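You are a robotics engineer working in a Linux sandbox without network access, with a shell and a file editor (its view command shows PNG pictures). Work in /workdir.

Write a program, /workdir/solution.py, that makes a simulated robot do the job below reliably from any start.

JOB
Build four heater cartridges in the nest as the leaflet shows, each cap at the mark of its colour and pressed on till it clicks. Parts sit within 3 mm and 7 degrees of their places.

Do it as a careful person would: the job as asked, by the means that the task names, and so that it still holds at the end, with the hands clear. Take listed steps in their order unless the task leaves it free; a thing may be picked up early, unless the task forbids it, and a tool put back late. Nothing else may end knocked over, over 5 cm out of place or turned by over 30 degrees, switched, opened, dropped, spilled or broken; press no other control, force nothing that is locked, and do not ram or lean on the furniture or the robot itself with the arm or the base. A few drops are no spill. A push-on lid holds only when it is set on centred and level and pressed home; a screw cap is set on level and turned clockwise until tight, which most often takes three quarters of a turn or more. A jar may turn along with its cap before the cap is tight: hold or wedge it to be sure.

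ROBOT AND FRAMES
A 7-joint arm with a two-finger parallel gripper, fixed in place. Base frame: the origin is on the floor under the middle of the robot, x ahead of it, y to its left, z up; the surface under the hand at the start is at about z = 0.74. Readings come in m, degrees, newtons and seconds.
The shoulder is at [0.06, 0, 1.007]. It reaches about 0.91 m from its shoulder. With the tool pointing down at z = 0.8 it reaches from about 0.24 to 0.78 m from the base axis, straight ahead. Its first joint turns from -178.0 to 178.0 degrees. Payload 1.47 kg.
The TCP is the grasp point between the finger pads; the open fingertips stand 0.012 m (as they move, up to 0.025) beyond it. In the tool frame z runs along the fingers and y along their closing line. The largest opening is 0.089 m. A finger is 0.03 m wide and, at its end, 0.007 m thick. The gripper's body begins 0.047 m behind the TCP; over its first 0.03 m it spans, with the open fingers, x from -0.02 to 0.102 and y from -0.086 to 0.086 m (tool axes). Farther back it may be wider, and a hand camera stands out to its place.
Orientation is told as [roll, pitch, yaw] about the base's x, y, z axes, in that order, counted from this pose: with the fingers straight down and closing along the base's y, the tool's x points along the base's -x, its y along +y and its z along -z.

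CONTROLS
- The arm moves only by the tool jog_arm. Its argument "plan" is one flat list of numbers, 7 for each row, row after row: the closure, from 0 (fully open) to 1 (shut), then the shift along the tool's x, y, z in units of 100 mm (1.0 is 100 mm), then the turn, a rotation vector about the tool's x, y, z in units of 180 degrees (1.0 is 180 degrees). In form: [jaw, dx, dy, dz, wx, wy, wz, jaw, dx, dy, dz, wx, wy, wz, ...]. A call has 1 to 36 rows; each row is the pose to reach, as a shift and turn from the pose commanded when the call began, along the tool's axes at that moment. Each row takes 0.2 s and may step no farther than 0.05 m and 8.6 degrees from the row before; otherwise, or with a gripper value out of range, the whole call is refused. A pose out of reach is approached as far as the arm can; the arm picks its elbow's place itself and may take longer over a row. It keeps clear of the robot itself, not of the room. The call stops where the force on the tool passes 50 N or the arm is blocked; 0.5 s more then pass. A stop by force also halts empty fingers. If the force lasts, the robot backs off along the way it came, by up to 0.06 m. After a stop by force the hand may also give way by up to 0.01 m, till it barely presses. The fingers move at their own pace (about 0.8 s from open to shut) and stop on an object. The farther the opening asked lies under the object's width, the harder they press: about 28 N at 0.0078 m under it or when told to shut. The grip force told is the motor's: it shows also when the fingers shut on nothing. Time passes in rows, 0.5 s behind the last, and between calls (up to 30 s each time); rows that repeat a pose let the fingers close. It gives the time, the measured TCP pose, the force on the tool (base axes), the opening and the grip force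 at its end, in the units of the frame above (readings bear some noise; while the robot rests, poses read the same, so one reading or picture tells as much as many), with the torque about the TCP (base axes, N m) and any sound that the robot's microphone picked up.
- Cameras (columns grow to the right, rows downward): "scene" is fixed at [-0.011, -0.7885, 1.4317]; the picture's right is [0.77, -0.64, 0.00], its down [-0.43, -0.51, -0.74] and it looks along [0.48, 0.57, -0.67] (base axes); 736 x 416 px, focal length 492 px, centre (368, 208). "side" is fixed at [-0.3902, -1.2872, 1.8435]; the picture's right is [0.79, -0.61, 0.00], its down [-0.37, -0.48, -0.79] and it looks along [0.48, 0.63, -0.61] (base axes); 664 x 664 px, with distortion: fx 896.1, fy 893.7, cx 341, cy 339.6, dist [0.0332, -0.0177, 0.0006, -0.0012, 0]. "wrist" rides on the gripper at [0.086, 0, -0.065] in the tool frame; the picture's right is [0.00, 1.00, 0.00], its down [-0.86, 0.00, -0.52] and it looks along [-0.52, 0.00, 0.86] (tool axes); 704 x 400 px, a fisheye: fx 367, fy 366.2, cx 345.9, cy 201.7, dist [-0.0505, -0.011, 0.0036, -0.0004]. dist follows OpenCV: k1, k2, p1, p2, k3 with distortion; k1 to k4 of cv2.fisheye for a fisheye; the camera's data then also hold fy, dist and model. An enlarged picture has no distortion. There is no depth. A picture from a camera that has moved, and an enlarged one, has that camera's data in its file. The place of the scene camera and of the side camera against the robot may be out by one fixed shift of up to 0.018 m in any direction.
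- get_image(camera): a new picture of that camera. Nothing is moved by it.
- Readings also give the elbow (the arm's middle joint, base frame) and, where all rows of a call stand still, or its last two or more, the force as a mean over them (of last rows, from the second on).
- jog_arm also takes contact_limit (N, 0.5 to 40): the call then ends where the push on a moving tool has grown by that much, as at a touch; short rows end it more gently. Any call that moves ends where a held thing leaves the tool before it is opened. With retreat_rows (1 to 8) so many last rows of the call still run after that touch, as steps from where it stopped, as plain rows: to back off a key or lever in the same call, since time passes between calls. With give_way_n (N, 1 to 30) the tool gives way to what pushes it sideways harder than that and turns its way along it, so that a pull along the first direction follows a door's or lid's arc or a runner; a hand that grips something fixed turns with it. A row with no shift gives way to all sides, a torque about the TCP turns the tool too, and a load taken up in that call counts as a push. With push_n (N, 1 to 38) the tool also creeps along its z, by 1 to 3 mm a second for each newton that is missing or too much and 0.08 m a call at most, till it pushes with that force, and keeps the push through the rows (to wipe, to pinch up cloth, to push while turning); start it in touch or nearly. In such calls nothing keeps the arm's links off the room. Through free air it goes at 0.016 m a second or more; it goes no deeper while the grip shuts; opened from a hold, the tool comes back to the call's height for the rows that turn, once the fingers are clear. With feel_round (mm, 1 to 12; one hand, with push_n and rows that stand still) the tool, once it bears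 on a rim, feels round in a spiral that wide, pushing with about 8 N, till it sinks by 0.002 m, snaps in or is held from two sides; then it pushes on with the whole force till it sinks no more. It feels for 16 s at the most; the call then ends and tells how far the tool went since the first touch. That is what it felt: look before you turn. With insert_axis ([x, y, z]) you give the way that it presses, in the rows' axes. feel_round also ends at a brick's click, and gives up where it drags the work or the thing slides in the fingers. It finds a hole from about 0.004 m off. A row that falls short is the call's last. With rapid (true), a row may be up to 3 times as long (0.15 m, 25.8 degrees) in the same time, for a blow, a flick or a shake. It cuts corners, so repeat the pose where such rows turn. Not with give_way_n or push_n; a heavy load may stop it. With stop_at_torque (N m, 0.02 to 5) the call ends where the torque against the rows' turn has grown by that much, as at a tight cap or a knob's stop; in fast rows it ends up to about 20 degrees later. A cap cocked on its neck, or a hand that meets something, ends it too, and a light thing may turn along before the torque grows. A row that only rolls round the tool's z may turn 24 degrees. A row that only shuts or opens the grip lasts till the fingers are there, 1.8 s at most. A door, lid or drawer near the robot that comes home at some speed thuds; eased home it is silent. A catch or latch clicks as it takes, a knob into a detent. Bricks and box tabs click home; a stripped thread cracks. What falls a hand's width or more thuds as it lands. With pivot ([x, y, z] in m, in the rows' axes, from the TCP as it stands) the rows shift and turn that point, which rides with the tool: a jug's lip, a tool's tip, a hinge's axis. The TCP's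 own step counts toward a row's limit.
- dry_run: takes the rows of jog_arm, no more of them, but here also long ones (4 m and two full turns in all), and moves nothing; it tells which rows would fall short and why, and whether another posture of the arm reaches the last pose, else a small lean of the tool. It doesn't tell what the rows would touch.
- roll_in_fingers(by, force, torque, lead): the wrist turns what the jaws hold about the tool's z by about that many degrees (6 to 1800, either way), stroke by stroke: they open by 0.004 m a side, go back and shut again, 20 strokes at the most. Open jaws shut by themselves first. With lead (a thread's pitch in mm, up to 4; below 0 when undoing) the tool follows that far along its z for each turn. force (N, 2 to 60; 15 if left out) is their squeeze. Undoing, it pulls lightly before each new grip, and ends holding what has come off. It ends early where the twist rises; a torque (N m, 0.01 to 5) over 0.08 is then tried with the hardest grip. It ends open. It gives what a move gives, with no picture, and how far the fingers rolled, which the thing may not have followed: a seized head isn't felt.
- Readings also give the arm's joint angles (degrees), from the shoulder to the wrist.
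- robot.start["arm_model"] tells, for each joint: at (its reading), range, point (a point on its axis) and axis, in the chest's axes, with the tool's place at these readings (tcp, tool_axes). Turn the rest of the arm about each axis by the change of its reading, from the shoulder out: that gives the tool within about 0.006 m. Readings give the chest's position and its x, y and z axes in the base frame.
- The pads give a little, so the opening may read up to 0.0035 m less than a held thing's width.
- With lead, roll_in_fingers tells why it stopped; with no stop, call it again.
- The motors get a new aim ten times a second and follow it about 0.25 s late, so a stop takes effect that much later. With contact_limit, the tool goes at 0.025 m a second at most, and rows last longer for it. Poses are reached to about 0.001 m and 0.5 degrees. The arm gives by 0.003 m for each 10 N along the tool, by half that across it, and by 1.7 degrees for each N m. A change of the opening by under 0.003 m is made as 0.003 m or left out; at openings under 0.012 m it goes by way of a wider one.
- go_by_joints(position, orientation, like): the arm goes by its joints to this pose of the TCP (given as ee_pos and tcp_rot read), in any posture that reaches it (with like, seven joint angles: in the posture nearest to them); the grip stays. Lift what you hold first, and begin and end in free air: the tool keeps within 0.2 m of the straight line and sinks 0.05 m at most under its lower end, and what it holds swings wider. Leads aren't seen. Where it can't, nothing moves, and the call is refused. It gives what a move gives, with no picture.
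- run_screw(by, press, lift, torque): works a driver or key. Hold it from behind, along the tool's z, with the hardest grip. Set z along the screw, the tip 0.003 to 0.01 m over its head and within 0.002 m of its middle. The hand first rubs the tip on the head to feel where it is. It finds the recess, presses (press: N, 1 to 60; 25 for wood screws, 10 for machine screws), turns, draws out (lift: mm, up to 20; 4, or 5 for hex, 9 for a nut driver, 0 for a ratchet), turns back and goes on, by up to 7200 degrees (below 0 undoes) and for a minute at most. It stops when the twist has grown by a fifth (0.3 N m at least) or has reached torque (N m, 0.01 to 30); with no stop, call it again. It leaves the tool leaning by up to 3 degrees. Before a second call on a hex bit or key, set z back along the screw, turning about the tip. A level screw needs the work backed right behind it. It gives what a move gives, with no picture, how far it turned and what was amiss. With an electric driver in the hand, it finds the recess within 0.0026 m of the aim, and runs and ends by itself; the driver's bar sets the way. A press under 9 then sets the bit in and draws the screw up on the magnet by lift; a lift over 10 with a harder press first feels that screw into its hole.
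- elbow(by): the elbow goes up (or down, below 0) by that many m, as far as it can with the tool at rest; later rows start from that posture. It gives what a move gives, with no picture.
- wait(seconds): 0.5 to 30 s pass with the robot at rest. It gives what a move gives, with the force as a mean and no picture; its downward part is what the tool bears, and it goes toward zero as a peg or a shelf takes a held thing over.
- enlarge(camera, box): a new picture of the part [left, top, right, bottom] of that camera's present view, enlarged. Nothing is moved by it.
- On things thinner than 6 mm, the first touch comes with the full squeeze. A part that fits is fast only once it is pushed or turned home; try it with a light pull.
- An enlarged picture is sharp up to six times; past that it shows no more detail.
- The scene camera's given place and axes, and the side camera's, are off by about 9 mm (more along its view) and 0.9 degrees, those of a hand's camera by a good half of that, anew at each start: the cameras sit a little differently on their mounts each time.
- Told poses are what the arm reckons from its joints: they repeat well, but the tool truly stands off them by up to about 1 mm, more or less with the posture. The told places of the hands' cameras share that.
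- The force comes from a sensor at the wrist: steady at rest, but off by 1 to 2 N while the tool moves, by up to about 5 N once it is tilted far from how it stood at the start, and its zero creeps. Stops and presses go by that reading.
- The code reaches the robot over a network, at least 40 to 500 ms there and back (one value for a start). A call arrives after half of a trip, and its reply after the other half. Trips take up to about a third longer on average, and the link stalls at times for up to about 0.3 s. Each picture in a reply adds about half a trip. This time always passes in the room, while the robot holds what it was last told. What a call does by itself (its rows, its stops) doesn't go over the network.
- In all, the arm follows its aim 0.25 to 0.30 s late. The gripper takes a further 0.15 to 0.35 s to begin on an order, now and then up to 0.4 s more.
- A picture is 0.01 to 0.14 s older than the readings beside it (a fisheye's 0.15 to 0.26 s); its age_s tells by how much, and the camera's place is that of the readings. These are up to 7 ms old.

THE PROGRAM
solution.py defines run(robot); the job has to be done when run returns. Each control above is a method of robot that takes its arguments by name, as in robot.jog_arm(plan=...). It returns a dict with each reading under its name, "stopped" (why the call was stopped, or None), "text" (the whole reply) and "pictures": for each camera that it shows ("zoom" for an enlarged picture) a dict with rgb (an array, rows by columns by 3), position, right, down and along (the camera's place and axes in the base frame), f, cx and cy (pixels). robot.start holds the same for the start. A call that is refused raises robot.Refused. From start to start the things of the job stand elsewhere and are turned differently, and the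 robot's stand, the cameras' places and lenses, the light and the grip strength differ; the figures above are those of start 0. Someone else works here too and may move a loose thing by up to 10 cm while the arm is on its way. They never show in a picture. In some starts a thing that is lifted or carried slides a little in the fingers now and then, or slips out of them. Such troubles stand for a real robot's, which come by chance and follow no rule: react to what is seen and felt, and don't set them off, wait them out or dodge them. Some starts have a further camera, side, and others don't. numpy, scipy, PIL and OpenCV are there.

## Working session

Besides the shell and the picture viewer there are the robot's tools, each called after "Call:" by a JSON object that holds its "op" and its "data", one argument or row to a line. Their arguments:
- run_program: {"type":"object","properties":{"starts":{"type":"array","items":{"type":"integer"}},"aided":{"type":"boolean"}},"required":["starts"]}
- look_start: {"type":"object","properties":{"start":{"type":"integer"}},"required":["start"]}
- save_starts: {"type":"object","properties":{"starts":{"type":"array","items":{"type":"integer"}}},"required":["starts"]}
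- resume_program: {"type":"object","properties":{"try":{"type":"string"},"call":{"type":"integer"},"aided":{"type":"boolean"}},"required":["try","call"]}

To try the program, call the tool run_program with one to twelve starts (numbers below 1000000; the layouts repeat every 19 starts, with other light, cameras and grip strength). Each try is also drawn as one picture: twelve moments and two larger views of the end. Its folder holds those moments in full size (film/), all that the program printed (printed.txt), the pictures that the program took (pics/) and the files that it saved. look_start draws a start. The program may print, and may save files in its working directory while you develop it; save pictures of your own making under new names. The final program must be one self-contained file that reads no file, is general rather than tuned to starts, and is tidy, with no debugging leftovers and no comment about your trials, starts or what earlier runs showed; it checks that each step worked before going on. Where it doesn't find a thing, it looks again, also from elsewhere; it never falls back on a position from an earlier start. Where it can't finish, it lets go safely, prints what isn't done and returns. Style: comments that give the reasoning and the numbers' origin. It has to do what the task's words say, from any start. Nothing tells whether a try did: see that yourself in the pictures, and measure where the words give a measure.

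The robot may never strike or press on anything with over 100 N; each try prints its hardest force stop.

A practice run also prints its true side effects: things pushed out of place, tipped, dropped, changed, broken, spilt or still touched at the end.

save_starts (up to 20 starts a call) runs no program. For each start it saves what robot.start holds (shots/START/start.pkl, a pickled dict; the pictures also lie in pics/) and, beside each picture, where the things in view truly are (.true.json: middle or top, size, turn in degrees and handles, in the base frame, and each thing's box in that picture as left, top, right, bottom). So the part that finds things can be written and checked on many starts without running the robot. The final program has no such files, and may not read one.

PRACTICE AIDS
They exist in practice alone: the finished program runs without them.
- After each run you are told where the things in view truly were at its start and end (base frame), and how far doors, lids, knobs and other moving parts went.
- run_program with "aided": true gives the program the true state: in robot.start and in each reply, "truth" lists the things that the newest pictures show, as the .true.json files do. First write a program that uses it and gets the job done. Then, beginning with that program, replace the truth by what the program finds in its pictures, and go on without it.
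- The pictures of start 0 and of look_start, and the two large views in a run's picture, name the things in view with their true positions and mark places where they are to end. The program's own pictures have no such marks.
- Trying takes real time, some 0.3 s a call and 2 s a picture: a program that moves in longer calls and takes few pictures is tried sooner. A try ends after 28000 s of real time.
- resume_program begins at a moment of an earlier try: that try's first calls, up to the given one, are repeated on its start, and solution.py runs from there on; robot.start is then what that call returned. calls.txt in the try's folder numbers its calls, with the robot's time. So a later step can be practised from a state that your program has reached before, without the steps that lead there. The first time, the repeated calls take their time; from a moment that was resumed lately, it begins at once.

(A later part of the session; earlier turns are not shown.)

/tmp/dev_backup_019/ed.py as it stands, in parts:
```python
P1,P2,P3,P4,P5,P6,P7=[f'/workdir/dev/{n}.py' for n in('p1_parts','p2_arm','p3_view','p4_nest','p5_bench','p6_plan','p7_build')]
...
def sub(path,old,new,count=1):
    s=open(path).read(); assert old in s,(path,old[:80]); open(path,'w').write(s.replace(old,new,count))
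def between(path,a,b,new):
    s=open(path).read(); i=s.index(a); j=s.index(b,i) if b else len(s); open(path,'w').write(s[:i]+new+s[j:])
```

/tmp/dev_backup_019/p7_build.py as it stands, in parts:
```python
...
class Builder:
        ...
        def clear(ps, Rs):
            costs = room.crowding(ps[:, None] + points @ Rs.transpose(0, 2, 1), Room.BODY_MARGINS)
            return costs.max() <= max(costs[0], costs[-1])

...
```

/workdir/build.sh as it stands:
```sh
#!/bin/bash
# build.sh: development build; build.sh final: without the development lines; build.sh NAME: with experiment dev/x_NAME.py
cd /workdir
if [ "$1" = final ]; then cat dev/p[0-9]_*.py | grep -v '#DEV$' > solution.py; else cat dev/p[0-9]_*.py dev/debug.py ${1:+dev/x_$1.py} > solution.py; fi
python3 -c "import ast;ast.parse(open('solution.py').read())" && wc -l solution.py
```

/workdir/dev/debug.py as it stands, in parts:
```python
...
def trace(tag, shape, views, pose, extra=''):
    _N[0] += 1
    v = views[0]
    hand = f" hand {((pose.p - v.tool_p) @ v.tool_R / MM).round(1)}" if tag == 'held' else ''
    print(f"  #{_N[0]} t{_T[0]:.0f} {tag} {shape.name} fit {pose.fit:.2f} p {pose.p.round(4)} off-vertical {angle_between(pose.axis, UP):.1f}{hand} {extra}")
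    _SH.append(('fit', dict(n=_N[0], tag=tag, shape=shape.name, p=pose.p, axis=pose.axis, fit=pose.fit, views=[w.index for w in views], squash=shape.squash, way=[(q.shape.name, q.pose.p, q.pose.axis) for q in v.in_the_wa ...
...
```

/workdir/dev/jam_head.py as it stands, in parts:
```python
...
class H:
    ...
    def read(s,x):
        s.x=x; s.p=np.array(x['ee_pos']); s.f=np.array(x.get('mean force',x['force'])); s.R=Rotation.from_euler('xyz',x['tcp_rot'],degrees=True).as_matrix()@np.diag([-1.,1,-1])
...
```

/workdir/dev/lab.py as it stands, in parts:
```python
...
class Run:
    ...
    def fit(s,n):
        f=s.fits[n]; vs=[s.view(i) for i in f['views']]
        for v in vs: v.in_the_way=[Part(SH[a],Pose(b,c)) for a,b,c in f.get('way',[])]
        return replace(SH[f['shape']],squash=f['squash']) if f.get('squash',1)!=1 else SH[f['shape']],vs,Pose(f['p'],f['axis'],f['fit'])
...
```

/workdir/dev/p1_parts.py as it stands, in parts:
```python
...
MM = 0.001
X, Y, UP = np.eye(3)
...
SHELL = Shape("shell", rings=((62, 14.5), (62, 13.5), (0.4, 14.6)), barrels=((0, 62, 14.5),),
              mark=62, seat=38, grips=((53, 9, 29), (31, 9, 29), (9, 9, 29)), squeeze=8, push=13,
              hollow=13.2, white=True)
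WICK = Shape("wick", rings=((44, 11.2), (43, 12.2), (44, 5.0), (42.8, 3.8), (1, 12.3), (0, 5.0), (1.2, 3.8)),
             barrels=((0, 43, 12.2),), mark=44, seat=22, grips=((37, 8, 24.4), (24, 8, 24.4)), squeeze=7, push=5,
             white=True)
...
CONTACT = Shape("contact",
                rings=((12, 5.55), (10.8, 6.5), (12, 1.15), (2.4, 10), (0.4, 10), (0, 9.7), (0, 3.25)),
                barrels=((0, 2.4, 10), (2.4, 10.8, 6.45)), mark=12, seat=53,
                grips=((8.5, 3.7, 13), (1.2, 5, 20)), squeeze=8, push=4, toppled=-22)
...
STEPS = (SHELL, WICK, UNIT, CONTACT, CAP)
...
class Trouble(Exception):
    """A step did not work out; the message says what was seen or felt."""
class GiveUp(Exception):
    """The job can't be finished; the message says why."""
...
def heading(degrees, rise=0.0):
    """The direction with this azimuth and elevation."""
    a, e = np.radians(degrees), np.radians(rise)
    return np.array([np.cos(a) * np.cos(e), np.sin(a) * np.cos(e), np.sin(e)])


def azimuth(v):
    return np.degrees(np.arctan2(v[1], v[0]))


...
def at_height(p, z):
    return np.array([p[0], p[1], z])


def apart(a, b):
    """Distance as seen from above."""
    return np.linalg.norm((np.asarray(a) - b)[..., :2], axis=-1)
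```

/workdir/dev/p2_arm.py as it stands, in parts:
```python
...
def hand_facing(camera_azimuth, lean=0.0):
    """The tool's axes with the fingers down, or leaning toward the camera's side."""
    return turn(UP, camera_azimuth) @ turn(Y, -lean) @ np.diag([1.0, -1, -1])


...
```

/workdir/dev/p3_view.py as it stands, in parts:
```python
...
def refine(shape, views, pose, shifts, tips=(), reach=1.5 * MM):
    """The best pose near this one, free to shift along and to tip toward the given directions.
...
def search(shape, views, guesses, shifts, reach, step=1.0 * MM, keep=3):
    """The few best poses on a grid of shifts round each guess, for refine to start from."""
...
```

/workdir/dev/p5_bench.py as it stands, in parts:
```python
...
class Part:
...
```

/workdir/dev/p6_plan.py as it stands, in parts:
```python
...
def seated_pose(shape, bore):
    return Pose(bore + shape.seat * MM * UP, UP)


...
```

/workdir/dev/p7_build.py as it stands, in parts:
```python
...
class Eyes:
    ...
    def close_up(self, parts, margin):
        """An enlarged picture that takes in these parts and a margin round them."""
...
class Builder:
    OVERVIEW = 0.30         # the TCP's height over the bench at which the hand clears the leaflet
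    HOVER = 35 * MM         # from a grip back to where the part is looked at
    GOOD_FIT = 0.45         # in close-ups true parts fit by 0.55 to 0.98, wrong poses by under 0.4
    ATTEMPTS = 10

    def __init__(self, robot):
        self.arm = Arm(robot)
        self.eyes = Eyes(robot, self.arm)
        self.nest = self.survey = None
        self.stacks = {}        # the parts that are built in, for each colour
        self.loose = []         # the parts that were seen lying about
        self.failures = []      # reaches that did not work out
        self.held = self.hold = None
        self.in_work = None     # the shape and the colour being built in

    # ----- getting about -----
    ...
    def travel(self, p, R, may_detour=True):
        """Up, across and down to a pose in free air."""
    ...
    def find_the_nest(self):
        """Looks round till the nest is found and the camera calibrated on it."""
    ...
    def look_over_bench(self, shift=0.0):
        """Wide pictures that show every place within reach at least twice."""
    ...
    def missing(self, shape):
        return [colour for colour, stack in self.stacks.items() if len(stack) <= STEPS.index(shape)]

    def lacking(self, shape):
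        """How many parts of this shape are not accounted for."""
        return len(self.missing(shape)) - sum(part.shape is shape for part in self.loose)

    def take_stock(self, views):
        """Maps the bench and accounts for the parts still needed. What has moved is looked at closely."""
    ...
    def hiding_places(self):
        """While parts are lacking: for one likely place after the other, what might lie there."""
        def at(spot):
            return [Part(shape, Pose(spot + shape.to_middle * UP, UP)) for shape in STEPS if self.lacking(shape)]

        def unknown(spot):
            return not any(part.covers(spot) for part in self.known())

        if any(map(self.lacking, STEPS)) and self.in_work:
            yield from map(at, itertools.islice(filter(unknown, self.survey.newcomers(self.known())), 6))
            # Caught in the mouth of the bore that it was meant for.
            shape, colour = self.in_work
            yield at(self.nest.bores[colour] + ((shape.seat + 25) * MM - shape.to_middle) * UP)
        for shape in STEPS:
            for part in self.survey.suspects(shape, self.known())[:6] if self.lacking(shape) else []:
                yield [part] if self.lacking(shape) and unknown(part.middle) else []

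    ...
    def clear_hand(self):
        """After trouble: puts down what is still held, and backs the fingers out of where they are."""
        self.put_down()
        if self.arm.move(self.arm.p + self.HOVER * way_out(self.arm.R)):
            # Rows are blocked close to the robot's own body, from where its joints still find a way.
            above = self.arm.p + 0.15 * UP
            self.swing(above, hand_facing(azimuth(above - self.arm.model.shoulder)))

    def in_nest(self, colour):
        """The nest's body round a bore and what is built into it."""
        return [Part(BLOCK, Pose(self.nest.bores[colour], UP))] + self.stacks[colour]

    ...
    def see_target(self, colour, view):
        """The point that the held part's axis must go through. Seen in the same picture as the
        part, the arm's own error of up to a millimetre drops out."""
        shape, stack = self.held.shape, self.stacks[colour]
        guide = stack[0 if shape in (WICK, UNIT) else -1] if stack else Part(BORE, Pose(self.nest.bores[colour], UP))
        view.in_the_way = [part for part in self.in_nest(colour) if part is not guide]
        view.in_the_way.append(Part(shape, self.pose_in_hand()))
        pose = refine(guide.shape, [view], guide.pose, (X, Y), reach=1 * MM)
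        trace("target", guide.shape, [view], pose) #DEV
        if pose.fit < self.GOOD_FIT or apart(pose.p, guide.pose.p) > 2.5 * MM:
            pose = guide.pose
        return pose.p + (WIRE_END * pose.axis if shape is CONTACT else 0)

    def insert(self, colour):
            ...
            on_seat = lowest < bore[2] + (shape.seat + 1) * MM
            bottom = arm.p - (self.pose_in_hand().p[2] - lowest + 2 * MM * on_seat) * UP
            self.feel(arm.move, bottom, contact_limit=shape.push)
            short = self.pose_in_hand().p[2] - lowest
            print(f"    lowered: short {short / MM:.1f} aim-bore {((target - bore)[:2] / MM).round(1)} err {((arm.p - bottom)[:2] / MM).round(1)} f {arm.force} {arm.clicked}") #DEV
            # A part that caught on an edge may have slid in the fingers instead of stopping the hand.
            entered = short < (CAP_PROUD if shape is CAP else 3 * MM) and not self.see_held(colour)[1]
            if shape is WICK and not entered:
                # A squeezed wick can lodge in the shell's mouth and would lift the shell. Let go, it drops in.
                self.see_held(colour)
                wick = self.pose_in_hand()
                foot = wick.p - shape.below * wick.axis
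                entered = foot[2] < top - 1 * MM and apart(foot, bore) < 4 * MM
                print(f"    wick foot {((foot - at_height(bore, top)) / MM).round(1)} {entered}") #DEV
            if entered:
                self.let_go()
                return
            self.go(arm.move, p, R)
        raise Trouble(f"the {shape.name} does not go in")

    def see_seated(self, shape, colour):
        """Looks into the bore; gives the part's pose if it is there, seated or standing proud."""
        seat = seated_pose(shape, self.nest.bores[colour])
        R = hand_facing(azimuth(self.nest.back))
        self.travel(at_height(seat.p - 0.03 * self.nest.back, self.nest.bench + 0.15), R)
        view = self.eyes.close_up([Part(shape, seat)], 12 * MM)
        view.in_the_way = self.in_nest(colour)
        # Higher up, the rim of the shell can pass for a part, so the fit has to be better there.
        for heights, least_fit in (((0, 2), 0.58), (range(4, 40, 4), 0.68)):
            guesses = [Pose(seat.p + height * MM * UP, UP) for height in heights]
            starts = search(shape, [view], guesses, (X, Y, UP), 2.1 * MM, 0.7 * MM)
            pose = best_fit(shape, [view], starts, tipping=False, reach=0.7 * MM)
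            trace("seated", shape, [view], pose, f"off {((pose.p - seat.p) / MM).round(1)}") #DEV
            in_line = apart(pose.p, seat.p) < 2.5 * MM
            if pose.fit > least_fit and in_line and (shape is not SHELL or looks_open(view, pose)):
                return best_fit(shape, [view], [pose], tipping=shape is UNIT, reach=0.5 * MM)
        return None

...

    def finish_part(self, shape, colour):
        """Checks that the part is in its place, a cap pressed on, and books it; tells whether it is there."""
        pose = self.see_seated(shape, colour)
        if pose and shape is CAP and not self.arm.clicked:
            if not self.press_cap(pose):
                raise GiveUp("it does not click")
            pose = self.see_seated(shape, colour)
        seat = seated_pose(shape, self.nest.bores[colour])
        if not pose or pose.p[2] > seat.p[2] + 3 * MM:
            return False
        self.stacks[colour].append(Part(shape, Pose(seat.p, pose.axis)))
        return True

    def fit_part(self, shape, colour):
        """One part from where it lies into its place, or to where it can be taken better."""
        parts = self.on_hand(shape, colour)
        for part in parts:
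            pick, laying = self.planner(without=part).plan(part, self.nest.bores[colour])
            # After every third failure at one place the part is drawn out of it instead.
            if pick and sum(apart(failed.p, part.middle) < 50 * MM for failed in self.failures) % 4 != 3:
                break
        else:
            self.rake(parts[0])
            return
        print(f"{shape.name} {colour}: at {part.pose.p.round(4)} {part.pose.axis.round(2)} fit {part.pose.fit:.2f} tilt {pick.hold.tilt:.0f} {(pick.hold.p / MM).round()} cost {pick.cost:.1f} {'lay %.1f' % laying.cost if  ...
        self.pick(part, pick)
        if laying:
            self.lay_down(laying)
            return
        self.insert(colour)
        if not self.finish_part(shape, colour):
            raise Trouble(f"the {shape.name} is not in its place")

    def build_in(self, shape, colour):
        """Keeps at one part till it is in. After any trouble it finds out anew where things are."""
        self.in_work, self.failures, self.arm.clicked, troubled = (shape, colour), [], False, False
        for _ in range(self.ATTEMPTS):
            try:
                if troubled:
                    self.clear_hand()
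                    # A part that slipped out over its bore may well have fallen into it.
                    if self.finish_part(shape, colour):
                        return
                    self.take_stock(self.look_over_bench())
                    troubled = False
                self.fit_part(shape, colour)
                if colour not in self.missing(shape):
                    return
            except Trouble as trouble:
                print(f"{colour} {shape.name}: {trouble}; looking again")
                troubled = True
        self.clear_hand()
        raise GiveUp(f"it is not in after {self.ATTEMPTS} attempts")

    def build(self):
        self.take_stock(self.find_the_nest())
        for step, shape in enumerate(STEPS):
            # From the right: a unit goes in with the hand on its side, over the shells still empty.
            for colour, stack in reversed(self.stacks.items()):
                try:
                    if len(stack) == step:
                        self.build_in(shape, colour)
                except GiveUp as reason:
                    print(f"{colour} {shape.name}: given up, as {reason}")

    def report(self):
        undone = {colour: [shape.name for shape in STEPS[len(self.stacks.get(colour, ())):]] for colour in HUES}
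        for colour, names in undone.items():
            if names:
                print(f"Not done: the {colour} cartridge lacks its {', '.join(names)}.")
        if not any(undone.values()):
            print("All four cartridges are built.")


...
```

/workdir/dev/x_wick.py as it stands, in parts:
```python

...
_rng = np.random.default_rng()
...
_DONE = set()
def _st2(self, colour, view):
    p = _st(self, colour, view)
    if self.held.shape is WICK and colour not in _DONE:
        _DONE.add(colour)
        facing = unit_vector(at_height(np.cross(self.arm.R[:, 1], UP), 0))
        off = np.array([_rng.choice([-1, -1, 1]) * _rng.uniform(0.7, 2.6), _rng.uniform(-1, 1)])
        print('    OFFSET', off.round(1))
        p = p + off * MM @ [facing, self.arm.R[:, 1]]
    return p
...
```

```bash
cd /workdir && cat > /tmp/e.py <<'EOF'
exec(open('dev/ed.py').read())
sub(P7,'''        self.in_work = None     # the shape and the colour being built in
''','''        self.in_work = None     # the colour of the cartridge that is being worked on
''')
sub(P7,'''    def lacking(self, shape):''','''    def next_shape(self, colour):
        return STEPS[len(self.stacks[colour])]

    def lacking(self, shape):''')
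sub(P7,'''            shape, colour = self.in_work
            yield at(self.nest.bores[colour] + ((shape.seat + 25) * MM - shape.to_middle) * UP)
''','''            shape = self.next_shape(self.in_work)
            yield at(self.nest.bores[self.in_work] + ((shape.seat + 25) * MM - shape.to_middle) * UP)
''')
sub(P7,'''        if pose.fit < self.GOOD_FIT or apart(pose.p, guide.pose.p) > 2.5 * MM:
            pose = guide.pose
''','''        if shape is WICK and pose.fit < self.NO_FIT:
            raise Trouble("the shell is not to be seen in its bore")
        # The hand can hide the guide; then the calibrated place has to do.
        if pose.fit < self.GOOD_FIT or apart(pose.p, guide.pose.p) > 2.5 * MM:
            pose = guide.pose
''')
sub(P7,'''    ATTEMPTS = 10
''','''    NO_FIT = 0.35           # and even a part that is half hidden fits better than this
    ATTEMPTS = 10
''')
sub(P7,'''                # A squeezed wick can lodge in the shell's mouth and would lift the shell. Let go, it drops in.
''','''                # A soft wick can lodge on the shell's rim and would lift the shell. Let go, it drops in.
''')
sub(P7,"entered = foot[2] < top - 1 * MM and apart(foot, bore) < 4 * MM","entered = foot[2] < top + 4 * MM and apart(foot, bore) < 6 * MM")
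sub(P7,'''    def see_seated(self, shape, colour):
        """Looks into the bore; gives the part's pose if it is there, seated or standing proud."""
        seat = seated_pose(shape, self.nest.bores[colour])
        R = hand_facing(azimuth(self.nest.back))
        self.travel(at_height(seat.p - 0.03 * self.nest.back, self.nest.bench + 0.15), R)
        view = self.eyes.close_up([Part(shape, seat)], 12 * MM)
        view.in_the_way = self.in_nest(colour)
''','''    def look_into(self, shape, colour):
        """A close picture of the place where a part belongs, and its pose there."""
        seat = seated_pose(shape, self.nest.bores[colour])
        R = hand_facing(azimuth(self.nest.back))
        self.travel(at_height(seat.p - 0.03 * self.nest.back, self.nest.bench + 0.15), R)
        view = self.eyes.close_up([Part(shape, seat)], 12 * MM)
        view.in_the_way = [part for part in self.in_nest(colour) if part.shape is not shape]
        return view, seat

    def shell_stands(self, colour):
        view, seat = self.look_into(SHELL, colour)
        pose = refine(SHELL, [view], seat, (X, Y))
        trace("stands", SHELL, [view], pose) #DEV
        return pose.fit > self.NO_FIT

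    def see_seated(self, shape, colour):
        """Looks into the bore; gives the part's pose if it is there, seated or standing proud."""
        view, seat = self.look_into(shape, colour)
''')
sub(P7,'''    def finish_part(self, shape, colour):
        """Checks that the part is in its place, a cap pressed on, and books it; tells whether it is there."""
''','''    def finish_part(self, colour):
        """Checks that the next part is in its place, a cap pressed on, and books it; tells whether it is there."""
        shape = self.next_shape(colour)
''')
sub(P7,'''    def fit_part(self, shape, colour):
        """One part from where it lies into its place, or to where it can be taken better."""
''','''    def fit_part(self, colour):
        """The next part from where it lies into its place, or to where it can be taken better."""
        shape = self.next_shape(colour)
''')
sub(P7,'''        if not self.finish_part(shape, colour):
            raise''','''        if not self.finish_part(colour):
            raise''')
between(P7,'    def build_in(self','    def report(self)','''    def build_in(self, shape, colour):
        """Keeps at one part till it is in. After any trouble it finds out anew where things are."""
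        self.in_work, self.failures, self.arm.clicked, troubled = colour, [], False, False
        for _ in range(self.ATTEMPTS):
            try:
                if troubled:
                    self.clear_hand()
                    # A wick that stuck to its shell may have drawn it out; then the shell is due again.
                    if self.next_shape(colour) is WICK and not self.shell_stands(colour):
                        self.stacks[colour].clear()
                    # A part that slipped out over its bore may well have fallen into it.
                    if not self.finish_part(colour):
                        self.take_stock(self.look_over_bench())
                    troubled = False
                if colour in self.missing(shape):
                    self.fit_part(colour)
                if colour not in self.missing(shape):
                    return
            except Trouble as trouble:
                print(f"{colour} {shape.name}: {trouble}; looking again")
                troubled = True
        self.clear_hand()
        raise GiveUp(f"it is not in after {self.ATTEMPTS} attempts")

    def build(self):
        self.take_stock(self.find_the_nest())
        for step, shape in enumerate(STEPS):
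            # From the right: a unit goes in with the hand on its side, over the shells still empty.
            for colour, stack in reversed(self.stacks.items()):
                try:
                    if len(stack) == step:
                        self.build_in(shape, colour)
                except GiveUp as reason:
                    print(f"{colour} {shape.name}: given up, as {reason}")

''')
EOF
cat dev/ed.py; python3 /tmp/e.py && sed -n '/def build_in/,/def report/p' dev/p7_build.py | tail -16; grep -n "in_work\|finish_part\|fit_part" dev/p7_build.py dev/x_*.py dev/jam_head.py
cat > /tmp/t.py <<'EOF'
exec(open('dev/lab.py').read())
import re
for run in ('035_start2','035_start17','025_start60','020_start48'):
    R=Run(run); out=[]
    for n,f in R.fits.items():
        if f['tag']=='seated' and f['shape']=='wick':
            sh,vs,pose=R.fit(n); v=vs[0]; blk=v.in_the_way[0]; v.in_the_way=[blk]
            out.append((n,round(refine(SHELL,vs,seated_pose(SHELL,blk.pose.p),(X,Y)).fit,2)))
    print(run,out)
EOF
python3 /tmp/t.py; grep -h "target shell" runs/0[23]*/log.txt -B1 | grep -A1 "held wick" | grep target | awk '{print $6}' | sort -n | head -16 | tr '\n' ' '
```

```text
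P1,P2,P3,P4,P5,P6,P7=[f'/workdir/dev/{n}.py' for n in('p1_parts','p2_arm','p3_view','p4_nest','p5_bench','p6_plan','p7_build')]
DBG='/workdir/dev/debug.py'
def sub(path,old,new,count=1):
    s=open(path).read(); assert old in s,(path,old[:80]); open(path,'w').write(s.replace(old,new,count))
def between(path,a,b,new):
    s=open(path).read(); i=s.index(a); j=s.index(b,i) if b else len(s); open(path,'w').write(s[:i]+new+s[j:])
                troubled = True
        self.clear_hand()
        raise GiveUp(f"it is not in after {self.ATTEMPTS} attempts")

    def build(self):
        self.take_stock(self.find_the_nest())
        for step, shape in enumerate(STEPS):
            # From the right: a unit goes in with the hand on its side, over the shells still empty.
            for colour, stack in reversed(self.stacks.items()):
                try:
                    if len(stack) == step:
                        self.build_in(shape, colour)
                except GiveUp as reason:
                    print(f"{colour} {shape.name}: given up, as {reason}")

    def report(self):
dev/p7_build.py:67:        self.in_work = None     # the colour of the cartridge that is being worked on
dev/p7_build.py:244:        if any(map(self.lacking, STEPS)) and self.in_work:
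dev/p7_build.py:247:            shape = self.next_shape(self.in_work)
dev/p7_build.py:248:            yield at(self.nest.bores[self.in_work] + ((shape.seat + 25) * MM - shape.to_middle) * UP)
dev/p7_build.py:591:    def finish_part(self, colour):
dev/p7_build.py:605:    def fit_part(self, colour):
dev/p7_build.py:623:        if not self.finish_part(colour):
dev/p7_build.py:628:        self.in_work, self.failures, self.arm.clicked, troubled = colour, [], False, False
dev/p7_build.py:637:                    if not self.finish_part(colour):
dev/p7_build.py:641:                    self.fit_part(colour)
dev/x_wedge.py:57:    self.in_work = (CONTACT, 'red')
035_start2 [(29, 0.94), (34, 0.9), (42, 0.91), (53, 0.26), (54, 0.26), (62, 0.34)]
035_start17 [(33, 0.95), (38, 0.93), (43, 0.93), (48, 0.94)]
025_start60 [(31, 0.92), (36, 0.93), (41, 0.93), (46, 0.94)]
020_start48 [(29, 0.92), (35, 0.92), (40, 0.89), (45, 0.89)]
0.07 0.15 0.28 0.29 0.30 0.31 0.32 0.32 0.32 0.33 0.34 0.64 0.66 0.67 0.68 0.70 
```

```bash
cd /workdir && cat > /tmp/e.py <<'EOF'
exec(open('dev/ed.py').read())
sub(P7,'''    NO_FIT = 0.35           # and even a part that is half hidden fits better than this
''','')
sub(P7,'self.NO_FIT','self.GOOD_FIT',9)
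sub('dev/x_wedge.py',"self.in_work = (CONTACT, 'red')","self.in_work = 'red'")
sub('dev/x_wick.py','''np.array([_rng.choice([-1, -1, 1]) * _rng.uniform(0.7, 2.6), _rng.uniform(-1, 1)])''','''_rng.uniform(2.5, 3.3) * heading(_rng.choice([0, 180, 180, _rng.uniform(0, 360)]))[:2]''')
EOF
python3 /tmp/e.py; ./build.sh wick
```

```text
2076 solution.py
```

Call:
{"op": "run_program", "data": {
  "starts": [2,21,11,8],
  "aided": true
}}

```text
start 2: the program ran to its end; ended at 718 s after 478 calls; force stops 0; side effects: none; picture: runs/036_start2/film.png
truly, at the start (base frame, m): large shell middle [0.517, 0.352, 0.775], turned -62.0 degrees; large wick middle [0.45, 0.315, 0.766], turned -62.0 degrees; large unit middle [0.316, -0.1, 0.75], turned 9.0 degrees; brass contact middle [0.37, -0.336, 0.75], turned -101.0 degrees; large shell middle [0.545, 0.306, 0.775], turned -62.0 degrees; large wick middle [0.472, 0.266, 0.766], turned -62.0 degrees; large unit middle [0.596, -0.097, 0.75], turned -145.0 degrees; brass contact middle [0.352, -0.387, 0.75], turned -101.0 degrees; large shell middle [0.565, 0.255, 0.775], turned -62.0 degrees; large wick middle [0.496, 0.218, 0.766], turned -62.0 degrees; large unit middle [0.599, -0.196, 0.75], turned 60.0 degrees; brass contact middle [0.346, -0.441, 0.75], turned -101.0 degrees; large shell middle [0.596, 0.211, 0.775], turned -62.0 degrees; large wick middle [0.527, 0.173, 0.766], turned -62.0 degrees; large unit middle [0.661, -0.462, 0.75], turned -159.0 degrees; brass contact middle [0.337, -0.494, 0.75], turned -101.0 degrees
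truly, at the end (base frame, m): large shell middle [0.493, 0.007, 0.777], turned -102.0 degrees; large wick middle [0.493, 0.008, 0.77], turned -125.0 degrees; large unit middle [0.316, -0.1, 0.75], turned 9.0 degrees; brass contact middle [0.37, -0.336, 0.75], turned -101.0 degrees; large shell middle [0.493, -0.051, 0.777], turned -102.0 degrees; large wick middle [0.492, -0.051, 0.77], turned -144.0 degrees; large unit middle [0.596, -0.097, 0.75], turned -145.0 degrees; brass contact middle [0.352, -0.387, 0.75], turned -101.0 degrees; large shell middle [0.493, -0.167, 0.777], turned -111.0 degrees; large wick middle [0.493, -0.167, 0.77], turned -102.0 degrees; large unit middle [0.599, -0.196, 0.75], turned 60.0 degrees; brass contact middle [0.346, -0.441, 0.75], turned -101.0 degrees; large shell middle [0.493, -0.109, 0.777], turned -91.0 degrees; large wick middle [0.493, -0.109, 0.77], turned -84.0 degrees; large unit middle [0.661, -0.462, 0.75], turned -159.0 degrees; brass contact middle [0.337, -0.494, 0.75], turned -101.0 degrees
7 Not done: the green cartridge lacks its unit, contact, cap.
Not done: the blue cartridge lacks its unit, contact, cap. [619s cpu 124s 457 MB]

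start 21: the program ran to its end; ended at 545 s after 394 calls; force stops 0; side effects: none; picture: runs/036_start21/film.png
truly, at the start (base frame, m): large shell middle [0.517, 0.352, 0.775], turned -62.0 degrees; large wick middle [0.45, 0.315, 0.766], turned -62.0 degrees; large unit middle [0.316, -0.1, 0.75], turned 9.0 degrees; brass contact middle [0.37, -0.336, 0.75], turned -101.0 degrees; large shell middle [0.545, 0.306, 0.775], turned -62.0 degrees; large wick middle [0.472, 0.266, 0.766], turned -62.0 degrees; large unit middle [0.596, -0.097, 0.75], turned -145.0 degrees; brass contact middle [0.352, -0.388, 0.75], turned -101.0 degrees; large shell middle [0.565, 0.255, 0.775], turned -62.0 degrees; large wick middle [0.496, 0.217, 0.766], turned -62.0 degrees; large unit middle [0.599, -0.196, 0.75], turned 60.0 degrees; brass contact middle [0.346, -0.441, 0.75], turned -101.0 degrees; large shell middle [0.596, 0.21, 0.775], turned -62.0 degrees; large wick middle [0.527, 0.173, 0.766], turned -62.0 degrees; large unit middle [0.661, -0.462, 0.75], turned -159.0 degrees; brass contact middle [0.336, -0.495, 0.75], turned -101.0 degrees
truly, at the end (base frame, m): large shell middle [0.493, 0.007, 0.777], turned -103.0 degrees; large wick middle [0.493, 0.006, 0.77], turned -110.0 degrees; large unit middle [0.316, -0.1, 0.75], turned 9.0 degrees; brass contact middle [0.37, -0.336, 0.75], turned -101.0 degrees; large shell middle [0.493, -0.051, 0.777], turned -98.0 degrees; large wick middle [0.493, -0.052, 0.77], turned -87.0 degrees; large unit middle [0.596, -0.097, 0.75], turned -145.0 degrees; brass contact middle [0.352, -0.388, 0.75], turned -101.0 degrees; large shell middle [0.493, -0.167, 0.777], turned -113.0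 degrees; large wick middle [0.493, -0.11, 0.77], turned -104.0 degrees; large unit middle [0.599, -0.196, 0.75], turned 60.0 degrees; brass contact middle [0.346, -0.441, 0.75], turned -101.0 degrees; large shell middle [0.493, -0.109, 0.777], turned -91.0 degrees; large wick middle [0.493, -0.168, 0.77], turned -96.0 degrees; large unit middle [0.661, -0.462, 0.75], turned -159.0 degrees; brass contact middle [0.336, -0.495, 0.75], turned -101.0 degrees
6 Not done: the green cartridge lacks its unit, contact, cap.
Not done: the blue cartridge lacks its unit, contact, cap. [501s cpu 85s 430 MB]

start 11: the program ran to its end; ended at 851 s after 558 calls; force stops 0; side effects: none; picture: runs/036_start11/film.png
truly, at the start (base frame, m): large shell middle [0.553, 0.293, 0.775], turned -85.0 degrees; large wick middle [0.476, 0.286, 0.766], turned -85.0 degrees; large unit middle [0.576, -0.06, 0.75], turned 85.0 degrees; brass contact middle [0.359, -0.404, 0.75], turned -82.0 degrees; large shell middle [0.561, 0.24, 0.775], turned -85.0 degrees; large wick middle [0.478, 0.232, 0.766], turned -85.0 degrees; large unit middle [0.601, -0.148, 0.75], turned 146.0 degrees; brass contact middle [0.359, -0.459, 0.75], turned -82.0 degrees; large shell middle [0.559, 0.185, 0.775], turned -85.0 degrees; large wick middle [0.481, 0.178, 0.766], turned -85.0 degrees; large unit middle [0.664, -0.553, 0.75], turned 101.0 degrees; brass contact middle [0.371, -0.512, 0.75], turned -82.0 degrees; large shell middle [0.57, 0.132, 0.775], turned -85.0 degrees; large wick middle [0.492, 0.125, 0.766], turned -85.0 degrees; large unit middle [0.647, -0.26, 0.75], turned 5.0 degrees; brass contact middle [0.379, -0.565, 0.75], turned -82.0 degrees
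truly, at the end (base frame, m): large shell middle [0.493, -0.043, 0.777], turned -134.0 degrees; large wick middle [0.493, -0.102, 0.77], turned -128.0 degrees; large unit middle [0.576, -0.06, 0.75], turned 85.0 degrees; brass contact middle [0.359, -0.404, 0.75], turned -82.0 degrees; large shell middle [0.493, -0.101, 0.777], turned -122.0 degrees; large wick middle [0.493, -0.043, 0.77], turned -121.0 degrees; large unit middle [0.601, -0.148, 0.75], turned 146.0 degrees; brass contact middle [0.359, -0.459, 0.75], turned -82.0 degrees; large shell middle [0.493, -0.159, 0.777], turned -135.0 degrees; large wick middle [0.493, -0.216, 0.77], turned -116.0 degrees; large unit middle [0.664, -0.553, 0.75], turned 101.0 degrees; brass contact middle [0.371, -0.512, 0.75], turned -82.0 degrees; large shell middle [0.493, -0.217, 0.777], turned -125.0 degrees; large wick middle [0.493, -0.16, 0.77], turned -128.0 degrees; large unit middle [0.647, -0.26, 0.75], turned 5.0 degrees; brass contact middle [0.379, -0.565, 0.75], turned -82.0 degrees
8 Not done: the green cartridge lacks its unit, contact, cap.
Not done: the blue cartridge lacks its unit, contact, cap. [839s cpu 262s 471 MB]

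start 8: the program ran to its end; ended at 500 s after 297 calls; force stops 0; side effects: none; picture: runs/036_start8/film.png
truly, at the start (base frame, m): large shell middle [0.443, 0.268, 0.775], turned -81.0 degrees; large wick middle [0.367, 0.256, 0.766], turned -81.0 degrees; large unit middle [0.314, -0.121, 0.75], turned 48.0 degrees; brass contact middle [0.394, -0.349, 0.75], turned -91.0 degrees; large shell middle [0.454, 0.215, 0.775], turned -81.0 degrees; large wick middle [0.371, 0.202, 0.766], turned -81.0 degrees; large unit middle [0.38, -0.229, 0.75], turned 147.0 degrees; brass contact middle [0.386, -0.403, 0.75], turned -91.0 degrees; large shell middle [0.455, 0.16, 0.775], turned -81.0 degrees; large wick middle [0.378, 0.148, 0.766], turned -81.0 degrees; large unit middle [0.726, -0.54, 0.75], turned -160.0 degrees; brass contact middle [0.39, -0.457, 0.75], turned -91.0 degrees; large shell middle [0.47, 0.108, 0.775], turned -81.0 degrees; large wick middle [0.392, 0.096, 0.766], turned -81.0 degrees; large unit middle [0.567, -0.639, 0.75], turned 112.0 degrees; brass contact middle [0.391, -0.511, 0.75], turned -91.0 degrees
truly, at the end (base frame, m): large shell middle [0.493, -0.101, 0.777], turned -122.0 degrees; large wick middle [0.492, -0.044, 0.77], turned -133.0 degrees; large unit middle [0.314, -0.121, 0.75], turned 48.0 degrees; brass contact middle [0.394, -0.349, 0.75], turned -91.0 degrees; large shell middle [0.493, -0.043, 0.777], turned -124.0 degrees; large wick middle [0.493, -0.216, 0.77], turned -140.0 degrees; large unit middle [0.38, -0.229, 0.75], turned 147.0 degrees; brass contact middle [0.386, -0.403, 0.75], turned -91.0 degrees; large shell middle [0.493, -0.217, 0.777], turned -133.0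 degrees; large wick middle [0.493, -0.101, 0.77], turned -107.0 degrees; large unit middle [0.726, -0.54, 0.75], turned -160.0 degrees; brass contact middle [0.39, -0.457, 0.75], turned -91.0 degrees; large shell middle [0.493, -0.159, 0.777], turned -121.0 degrees; large wick middle [0.492, -0.16, 0.77], turned -133.0 degrees; large unit middle [0.567, -0.639, 0.75], turned 112.0 degrees; brass contact middle [0.391, -0.511, 0.75], turned -91.0 degrees
5 Not done: the green cartridge lacks its unit, contact, cap.
Not done: the blue cartridge lacks its unit, contact, cap. [410s cpu 45s 369 MB]
```

```bash
cd /workdir && for s in 2 21 11 8; do echo == $s; grep -E "OFFSET|lowered|wick foot|looking|thud|seated wick|stands|inspect|given" runs/036_start$s/log.txt | sed -n '/OFFSET/,$p' | sed -e 's/aim-bore.*//' -e 's/p \[.*off-v/ov/' | cut -c1-100; done
```

```text
== 2
    OFFSET [2.5 0. ]
    lowered: short 26.6 
    wick foot [-7.5  2.6 -0.4] False
    lowered: short -0.2 
  #32 t303 seated wick fit 0.79 overtical 0.0 off [-0.3  0.1  0.6]
    OFFSET [-3.2  0. ]
    lowered: short 25.4 
    wick foot [ 2.9 -0.5  2.5] True
  #37 t332 seated wick fit 0.18 overtical 0.0 off [1.6 1.1 1.1]
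  #38 t332 seated wick fit 0.25 overtical 0.0 off [ 2.7  0.  15.5]
green wick: the wick is not in its place; looking again
  #39 t336 stands shell fit 0.62 overtical 0.0 
  #40 t339 seated wick fit 0.19 overtical 0.0 off [ 1.3  1.5 -0.2]
  #41 t339 seated wick fit 0.30 overtical 0.0 off [ 1.9  0.4 15.7]
  #42 t413 inspect wick fit 0.80 overtical 54.1 
  #44 t454 inspect wick fit 0.89 overtical 0.0 
    lowered: short -0.1 
  #49 t485 seated wick fit 0.80 overtical 0.0 off [-0.3  0.1  0.7]
    OFFSET [-2.7  0. ]
    lowered: short 27.8 
    wick foot [ 5.2 -0.4  1.7] True
  #54 t523 seated wick fit 0.09 overtical 0.0 off [1.1 1.3 2.6]
  #55 t523 seated wick fit 0.15 overtical 0.0 off [ 2.4  0.7 16.1]
yellow wick: the wick is not in its place; looking again
  #56 t527 stands shell fit 0.51 overtical 0.0 
  #57 t531 seated wick fit 0.16 overtical 0.0 off [1.2 1.9 3.6]
  #58 t531 seated wick fit 0.26 overtical 0.0 off [ 1.8  0.9 17.3]
  #59 t601 inspect wick fit 0.66 overtical 77.3 
  #61 t645 inspect wick fit 0.87 overtical 0.0 
    lowered: short -0.0 
  #66 t683 seated wick fit 0.78 overtical 0.0 off [-1.  -0.4  0.6]
    OFFSET [-2.9  0. ]
    lowered: short 27.6 
    wick foot [ 4.6 -0.4  1.7] True
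  #71 t716 seated wick fit 0.82 overtical 0.0 off [-0.4  0.9  0.8]
== 21
    OFFSET [-2.6  0. ]
    lowered: short 0.6 
  #35 t302 seated wick fit 0.82 overtical 0.0 off [-0.3 -1.2  0.6]
    OFFSET [-2.7  0. ]
    lowered: short 26.4 
    wick foot [ 6.3 -1.1  2.6] False
    lowered: short -0.3 
  #43 t342 seated wick fit 0.83 overtical 0.0 off [-0.3 -1.2  0.3]
    OFFSET [-2.6  0.8]
    lowered: short 26.7 
    wick foot [ 5.2 -2.2  2.2] True
  #48 t369 seated wick fit 0.09 overtical 0.0 off [ 2.8 -0.3  7.8]
  #49 t369 seated wick fit 0.34 overtical 0.0 off [ 4.2 -1.  23.5]
yellow wick: the wick is not in its place; looking again
  #50 t373 stands shell fit 0.55 overtical 0.0 
  #51 t376 seated wick fit 0.12 overtical 0.0 off [ 1.1 -1.5  4.1]
  #52 t376 seated wick fit 0.31 overtical 0.0 off [ 2.1 -0.9 16.9]
  #53 t445 inspect wick fit 0.80 overtical 66.7 
  #55 t485 inspect wick fit 0.83 overtical 0.0 
    lowered: short -0.6 
  #60 t514 seated wick fit 0.83 overtical 0.0 off [-0.  -1.3  0.5]
    OFFSET [-1.2  2.6]
    lowered: short 0.2 
  #65 t543 seated wick fit 0.82 overtical 0.0 off [-0.1 -1.8  0.8]
== 11
    OFFSET [-2.9  0. ]
    lowered: short 28.1 
    wick foot [ 7.6 -4.5  4.1] False
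    lowered: short -0.7 
  #32 t270 seated wick fit 0.83 overtical 0.0 off [-0.7  0.5  0.4]
    OFFSET [-1.8 -2.6]
    lowered: short 0.8 
  #37 t304 seated wick fit 0.84 overtical 0.0 off [-0.6 -0.9  0.4]
    OFFSET [-2.7  0. ]
    lowered: short 0.0 
  #42 t332 seated wick fit 0.85 overtical 0.0 off [-0.3 -1.   0.1]
    OFFSET [2.6 0. ]
    lowered: short 24.2 
    wick foot [-1.3  0.3  0.9] True
  #47 t358 seated wick fit 0.19 overtical 0.0 off [-4.3  3.6  2.5]
  #48 t358 seated wick fit 0.21 overtical 0.0 off [ 8.2  0.  40.8]
red wick: the wick is not in its place; looking again
  #49 t362 stands shell fit 0.25 overtical 0.0 
  #52 t433 inspect wick fit 0.71 overtical 10.0 
  #53 t433 inspect wick fit 0.68 overtical 82.7 wiped
  #54 t455 inspect wick fit 0.74 overtical 82.6 
  #55 t455 inspect wick fit 0.74 overtical 82.6 wiped
  #56 t477 inspect shell fit 0.50 overtical 90.9 
  #57 t490 inspect wick fit 0.85 overtical 0.0 
  #58 t490 inspect wick fit 0.41 overtical 85.6 wiped
  #59 t502 inspect wick fit 0.77 overtical 0.0 
  #60 t502 inspect wick fit 0.33 overtical 85.5 wiped
  #61 t515 inspect wick fit 0.85 overtical 0.0 
  #62 t515 inspect wick fit 0.25 overtical 88.6 wiped
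  #63 t530 inspect wick fit 0.69 overtical 82.7 
  #64 t530 inspect wick fit 0.69 overtical 82.6 wiped
  #65 t564 inspect wick fit 0.30 overtical 85.6 
  #66 t573 inspect wick fit 0.22 overtical 13.6 
  #67 t573 inspect wick fit 0.16 overtical 85.4 wiped
  #68 t588 inspect wick fit 0.21 overtical 80.3 
  #69 t598 inspect wick fit 0.32 overtical 22.5 
  #70 t598 inspect wick fit 0.32 overtical 22.5 wiped
red wick: the shell is no longer where it was seen; looking again
  #73 t686 inspect wick fit 0.80 overtical 4.3 
  #74 t686 inspect wick fit 0.43 overtical 86.7 wiped
  #75 t699 inspect wick fit 0.53 overtical 89.9 
  #76 t747 inspect wick fit 0.58 overtical 86.4 
  #77 t747 inspect wick fit 0.42 overtical 13.3 wiped
red wick: the wick did not come along with the fingers; looking again
  #78 t758 stands shell fit 0.88 overtical 0.0 
  #79 t761 seated wick fit 0.10 overtical 0.0 off [2.7 0.5 6.4]
  #80 t761 seated wick fit 0.59 overtical 0.0 off [ 6.1  0.2 33. ]
  #81 t821 inspect wick fit 0.87 overtical 0.0 
    lowered: short -0.1 
  #86 t849 seated wick fit 0.88 overtical 0.0 off [-0.4 -0.2  0.4]
== 8
    OFFSET [-2.6  0. ]
    lowered: short 0.4 
  #29 t343 seated wick fit 0.91 overtical 0.0 off [0.2 0.9 0.4]
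    OFFSET [-3.2  0. ]
    lowered: short 25.4 
    wick foot [ 8.7 -2.9  5.4] False
    lowered: short -0.2 
  #37 t400 seated wick fit 0.86 overtical 0.0 off [-0.6 -1.1  0.2]
    OFFSET [-2.5  0. ]
    lowered: short -0.6 
  #42 t446 seated wick fit 0.89 overtical 0.0 off [ 0.4 -0.1  0.3]
    OFFSET [-2.7  0. ]
    lowered: short 27.2 
    wick foot [ 7.3 -1.7  4. ] False
    lowered: short -0.1 
  #50 t497 seated wick fit 0.88 overtical 0.0 off [-0.7 -0.7  0.2]
```

```bash
cd /workdir
python3 - <<'EOF'
import re,glob
for f in sorted(glob.glob('/workdir/runs/0[123]*/log.txt')):
    if re.search('03[56]_',f): continue
    L=open(f).read().split('\n'); last=None
    for i,l in enumerate(L):
        m=re.search(r'held (\w+) fit',l)
        if m: last=m[1]
        m=re.search(r'lowered: short ([\d.-]+)',l)
        if m and last=='wick' and float(m[1])>2:
            print(f.split('/')[3]); print('\n'.join(x[:130] for x in L[i-2:i+3]))
EOF
```

```text
011_start0
  #24 t248 held wick fit 0.66 p [ 0.492  -0.2676  0.8638] off-vertical 0.3 hand [-7.8  0.3 16.2] 
  #25 t248 target shell fit 0.50 p [ 0.4915 -0.2675  0.8081] off-vertical 0.0 
    lowered: short 16.1 aim-bore [-0.4  0.2] err [ 0.6 -0.2] f [-0.3  0.   0.1] stopped in row 1: the force on the tool  []
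  #26 t256 held wick fit 0.56 p [ 0.4928 -0.2681  0.8795] off-vertical 3.4 hand [-6.6  0.5  1.1] 
  #27 t258 held wick fit 0.55 p [ 0.4911 -0.2678  0.864 ] off-vertical 0.2 hand [-6.5  0.5  1. ] 
011_start0
  #32 t326 held wick fit 0.65 p [ 0.4917 -0.2676  0.8644] off-vertical 0.1 hand [-6.6  0.4 15.3] 
  #33 t326 target shell fit 0.49 p [ 0.4915 -0.2672  0.8081] off-vertical 0.0 
    lowered: short 23.4 aim-bore [-0.5  0.5] err [ 0.4 -0.5] f [-0.3  0.5 -0.5] stopped in row 1: the force on the tool  []
  #34 t333 held wick fit 0.60 p [ 0.4883 -0.2642  0.8719] off-vertical 11.0 hand [-10.6   0.4   7.8] 
blue wick: the wick is not in the fingers; looking again
011_start0
  #40 t502 held wick fit 0.66 p [ 0.4928 -0.2676  0.8644] off-vertical 0.4 hand [-6.4  0.4 15.7] 
  #41 t502 target shell fit 0.50 p [ 0.4913 -0.2676  0.8081] off-vertical 0.0 
    lowered: short 23.1 aim-bore [-0.7  0.1] err [ 1.  -0.4] f [-0.5  0.3  0.1] stopped in row 1: the force on the tool  []
blue wick: the wick is not in the fingers; looking again
    go_by_joints refused
015_start8
  #35 t448 held wick fit 0.75 p [ 0.4955 -0.1019  0.8647] off-vertical 0.2 hand [ 1.7 -0.   9.1] 
  #36 t448 target shell fit 0.82 p [ 0.4934 -0.1013  0.8077] off-vertical 0.0 
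    lowered: short 18.6 aim-bore [-0.4 -0.8] err [ 0.4 -0. ] f [-0.4  0.4  0.6] []
  #37 t458 held wick fit 0.75 p [ 0.4944 -0.1003  0.8655] off-vertical 2.1 hand [ 1.8 -0.1  8.8] 
  #38 t458 target shell fit 0.83 p [ 0.4934 -0.1008  0.8077] off-vertical 0.0 
020_start47
  #47 t554 held wick fit 0.74 p [0.6109 0.2308 0.8656] off-vertical 1.7 hand [ 2.7 -0.1  7.7] 
  #48 t554 target shell fit 0.82 p [0.6082 0.231  0.808 ] off-vertical 0.0 
    lowered: short 25.3 aim-bore [ 0.  -0.5] err [0.8 0.2] f [ 0.2 -0.2  0.6] False
  #49 t560 held wick fit 0.73 p [0.6115 0.2323 0.8625] off-vertical 11.7 hand [ 3.9 -0.2 11. ] 
  #50 t565 held wick fit 0.71 p [0.6086 0.2308 0.8654] off-vertical 1.2 hand [ 4.8 -0.1 10.1] 
020_start54
  #36 t346 held wick fit 0.86 p [0.4905 0.3491 0.8635] off-vertical 0.1 hand [-0.4 -0.  10.4] 
  #37 t346 target shell fit 0.81 p [0.491  0.3487 0.8077] off-vertical 0.0 
    lowered: short 25.2 aim-bore [ 0.  -0.3] err [0.6 0.8] f [0.3 0.3 0.1] False
  #38 t353 held wick fit 0.77 p [0.4913 0.3501 0.8664] off-vertical 0.1 hand [ 0.6 -0.   7.3] 
  #39 t353 target shell fit 0.34 p [0.4905 0.3488 0.8077] off-vertical 0.0 
020_start54
  #38 t353 held wick fit 0.77 p [0.4913 0.3501 0.8664] off-vertical 0.1 hand [ 0.6 -0.   7.3] 
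  #39 t353 target shell fit 0.34 p [0.4905 0.3488 0.8077] off-vertical 0.0 
    lowered: short 23.0 aim-bore [0. 0.] err [0.4 0.3] f [ 0.2  0.4 -0.2] False
  #40 t360 held wick fit 0.71 p [0.4916 0.3491 0.8671] off-vertical 0.1 hand [ 0.6 -0.   4.1] 
  #41 t364 held wick fit 0.72 p [0.4904 0.3487 0.8639] off-vertical 1.7 hand [ 0.2 -0.   4.4] 
020_start54
  #41 t364 held wick fit 0.72 p [0.4904 0.3487 0.8639] off-vertical 1.7 hand [ 0.2 -0.   4.4] 
  #42 t364 target shell fit 0.32 p [0.4905 0.3488 0.8077] off-vertical 0.0 
    lowered: short 20.1 aim-bore [-0.5 -0.4] err [0.1 0.3] f [0.4 0.6 0.3] False
  #43 t372 held wick fit 0.51 p [0.4888 0.3469 0.8681] off-vertical 0.4 hand [-2.1 -0.  -2.9] 
  #44 t377 held wick fit 0.70 p [0.4856 0.3431 0.8813] off-vertical 26.0 hand [-10.2   0.9 -19.8] 
030_start16
  #71 t1011 held wick fit 0.71 p [0.4503 0.3878 0.8648] off-vertical 0.4 hand [-0.1  0.1 10.5] 
  #72 t1011 target shell fit 0.79 p [0.45   0.3878 0.8078] off-vertical 0.0 
    lowered: short 24.0 aim-bore [-0.  -0.1] err [-0.4 -0.5] f [0.  0.4 0.3] False
  #73 t1018 held wick fit 0.66 p [0.4504 0.3875 0.865 ] off-vertical 0.8 hand [ 0.4  0.1 10. ] 
  #74 t1018 target shell fit 0.31 p [0.4501 0.3874 0.8078] off-vertical 0.0 
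030_start16
  #73 t1018 held wick fit 0.66 p [0.4504 0.3875 0.865 ] off-vertical 0.8 hand [ 0.4  0.1 10. ] 
  #74 t1018 target shell fit 0.31 p [0.4501 0.3874 0.8078] off-vertical 0.0 
    lowered: short 18.7 aim-bore [0. 0.] err [0.4 0. ] f [0.1 0.2 0. ] False
  #75 t1025 held wick fit 0.61 p [0.4489 0.388  0.863 ] off-vertical 1.7 hand [-1.8 -0.3 11. ] 
  #76 t1025 target shell fit 0.30 p [0.4506 0.3883 0.8078] off-vertical 0.0 
030_start16
  #75 t1025 held wick fit 0.61 p [0.4489 0.388  0.863 ] off-vertical 1.7 hand [-1.8 -0.3 11. ] 
  #76 t1025 target shell fit 0.30 p [0.4506 0.3883 0.8078] off-vertical 0.0 
    lowered: short 16.9 aim-bore [-0.5 -0.5] err [0.4 0.3] f [0.  0.4 0. ] False
  #77 t1033 held wick fit 0.56 p [0.4486 0.3869 0.8662] off-vertical 0.2 hand [-1.9 -0.2  7.8] 
  #78 t1033 target shell fit 0.29 p [0.4506 0.388  0.8078] off-vertical 0.0 
030_start16
  #77 t1033 held wick fit 0.56 p [0.4486 0.3869 0.8662] off-vertical 0.2 hand [-1.9 -0.2  7.8] 
  #78 t1033 target shell fit 0.29 p [0.4506 0.388  0.8078] off-vertical 0.0 
    lowered: short 14.9 aim-bore [0.5 0.5] err [0.1 0.3] f [-0.3  0.   0.1] False
  #79 t1041 held wick fit 0.54 p [0.451  0.3872 0.865 ] off-vertical 1.8 hand [-1.6 -0.2  6.5] 
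  #80 t1041 target shell fit 0.28 p [0.4514 0.3868 0.8078] off-vertical 0.0 
030_start16
  #79 t1041 held wick fit 0.54 p [0.451  0.3872 0.865 ] off-vertical 1.8 hand [-1.6 -0.2  6.5] 
  #80 t1041 target shell fit 0.28 p [0.4514 0.3868 0.8078] off-vertical 0.0 
    lowered: short 12.9 aim-bore [ 0.5 -0.5] err [0.3 0.1] f [ 0.2  0.3 -0.1] False
  #81 t1049 held wick fit 0.52 p [0.452  0.3894 0.8679] off-vertical 0.4 hand [0.3 0.2 2.7] 
  #82 t1053 held wick fit 0.56 p [0.4475 0.3864 0.8624] off-vertical 0.2 hand [-2.5 -0.2  4.2] 
030_start16
  #82 t1053 held wick fit 0.56 p [0.4475 0.3864 0.8624] off-vertical 0.2 hand [-2.5 -0.2  4.2] 
  #83 t1053 target shell fit 0.32 p [0.4496 0.3878 0.8078] off-vertical 0.0 
    lowered: short 10.8 aim-bore [-0.4  0.5] err [0.7 0.4] f [ 0.  -0.2 -0.1] False
  #84 t1060 held wick fit 0.49 p [0.4507 0.3883 0.8672] off-vertical 0.4 hand [ 0.1  0.2 -0.1] 
  #85 t1064 held wick fit 0.51 p [0.4508 0.3878 0.864 ] off-vertical 0.5 hand [ 0.3  0.2 -0.1] 
030_start16
  #85 t1064 held wick fit 0.51 p [0.4508 0.3878 0.864 ] off-vertical 0.5 hand [ 0.3  0.2 -0.1] 
  #86 t1064 target shell fit 0.32 p [0.4497 0.3873 0.8078] off-vertical 0.0 
    lowered: short 8.0 aim-bore [-1.1 -0.9] err [0.4 0.5] f [ 0.1 -0.2 -0.3] False
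  #87 t1072 held wick fit 0.55 p [0.4508 0.3878 0.866 ] off-vertical 0.3 hand [ 0.5  0.2 -1.9] 
  #88 t1072 target shell fit 0.33 p [0.4507 0.3875 0.8078] off-vertical 0.0 
030_start16
  #87 t1072 held wick fit 0.55 p [0.4508 0.3878 0.866 ] off-vertical 0.3 hand [ 0.5  0.2 -1.9] 
  #88 t1072 target shell fit 0.33 p [0.4507 0.3875 0.8078] off-vertical 0.0 
    lowered: short 5.5 aim-bore [1.1 0.9] err [1.1 0.2] f [ 0.   0.2 -0.1] False
  #89 t1080 held wick fit 0.49 p [0.449  0.3876 0.8657] off-vertical 0.3 hand [-0.   0.2 -3.3] 
red wick: the wick does not go in; looking again
```

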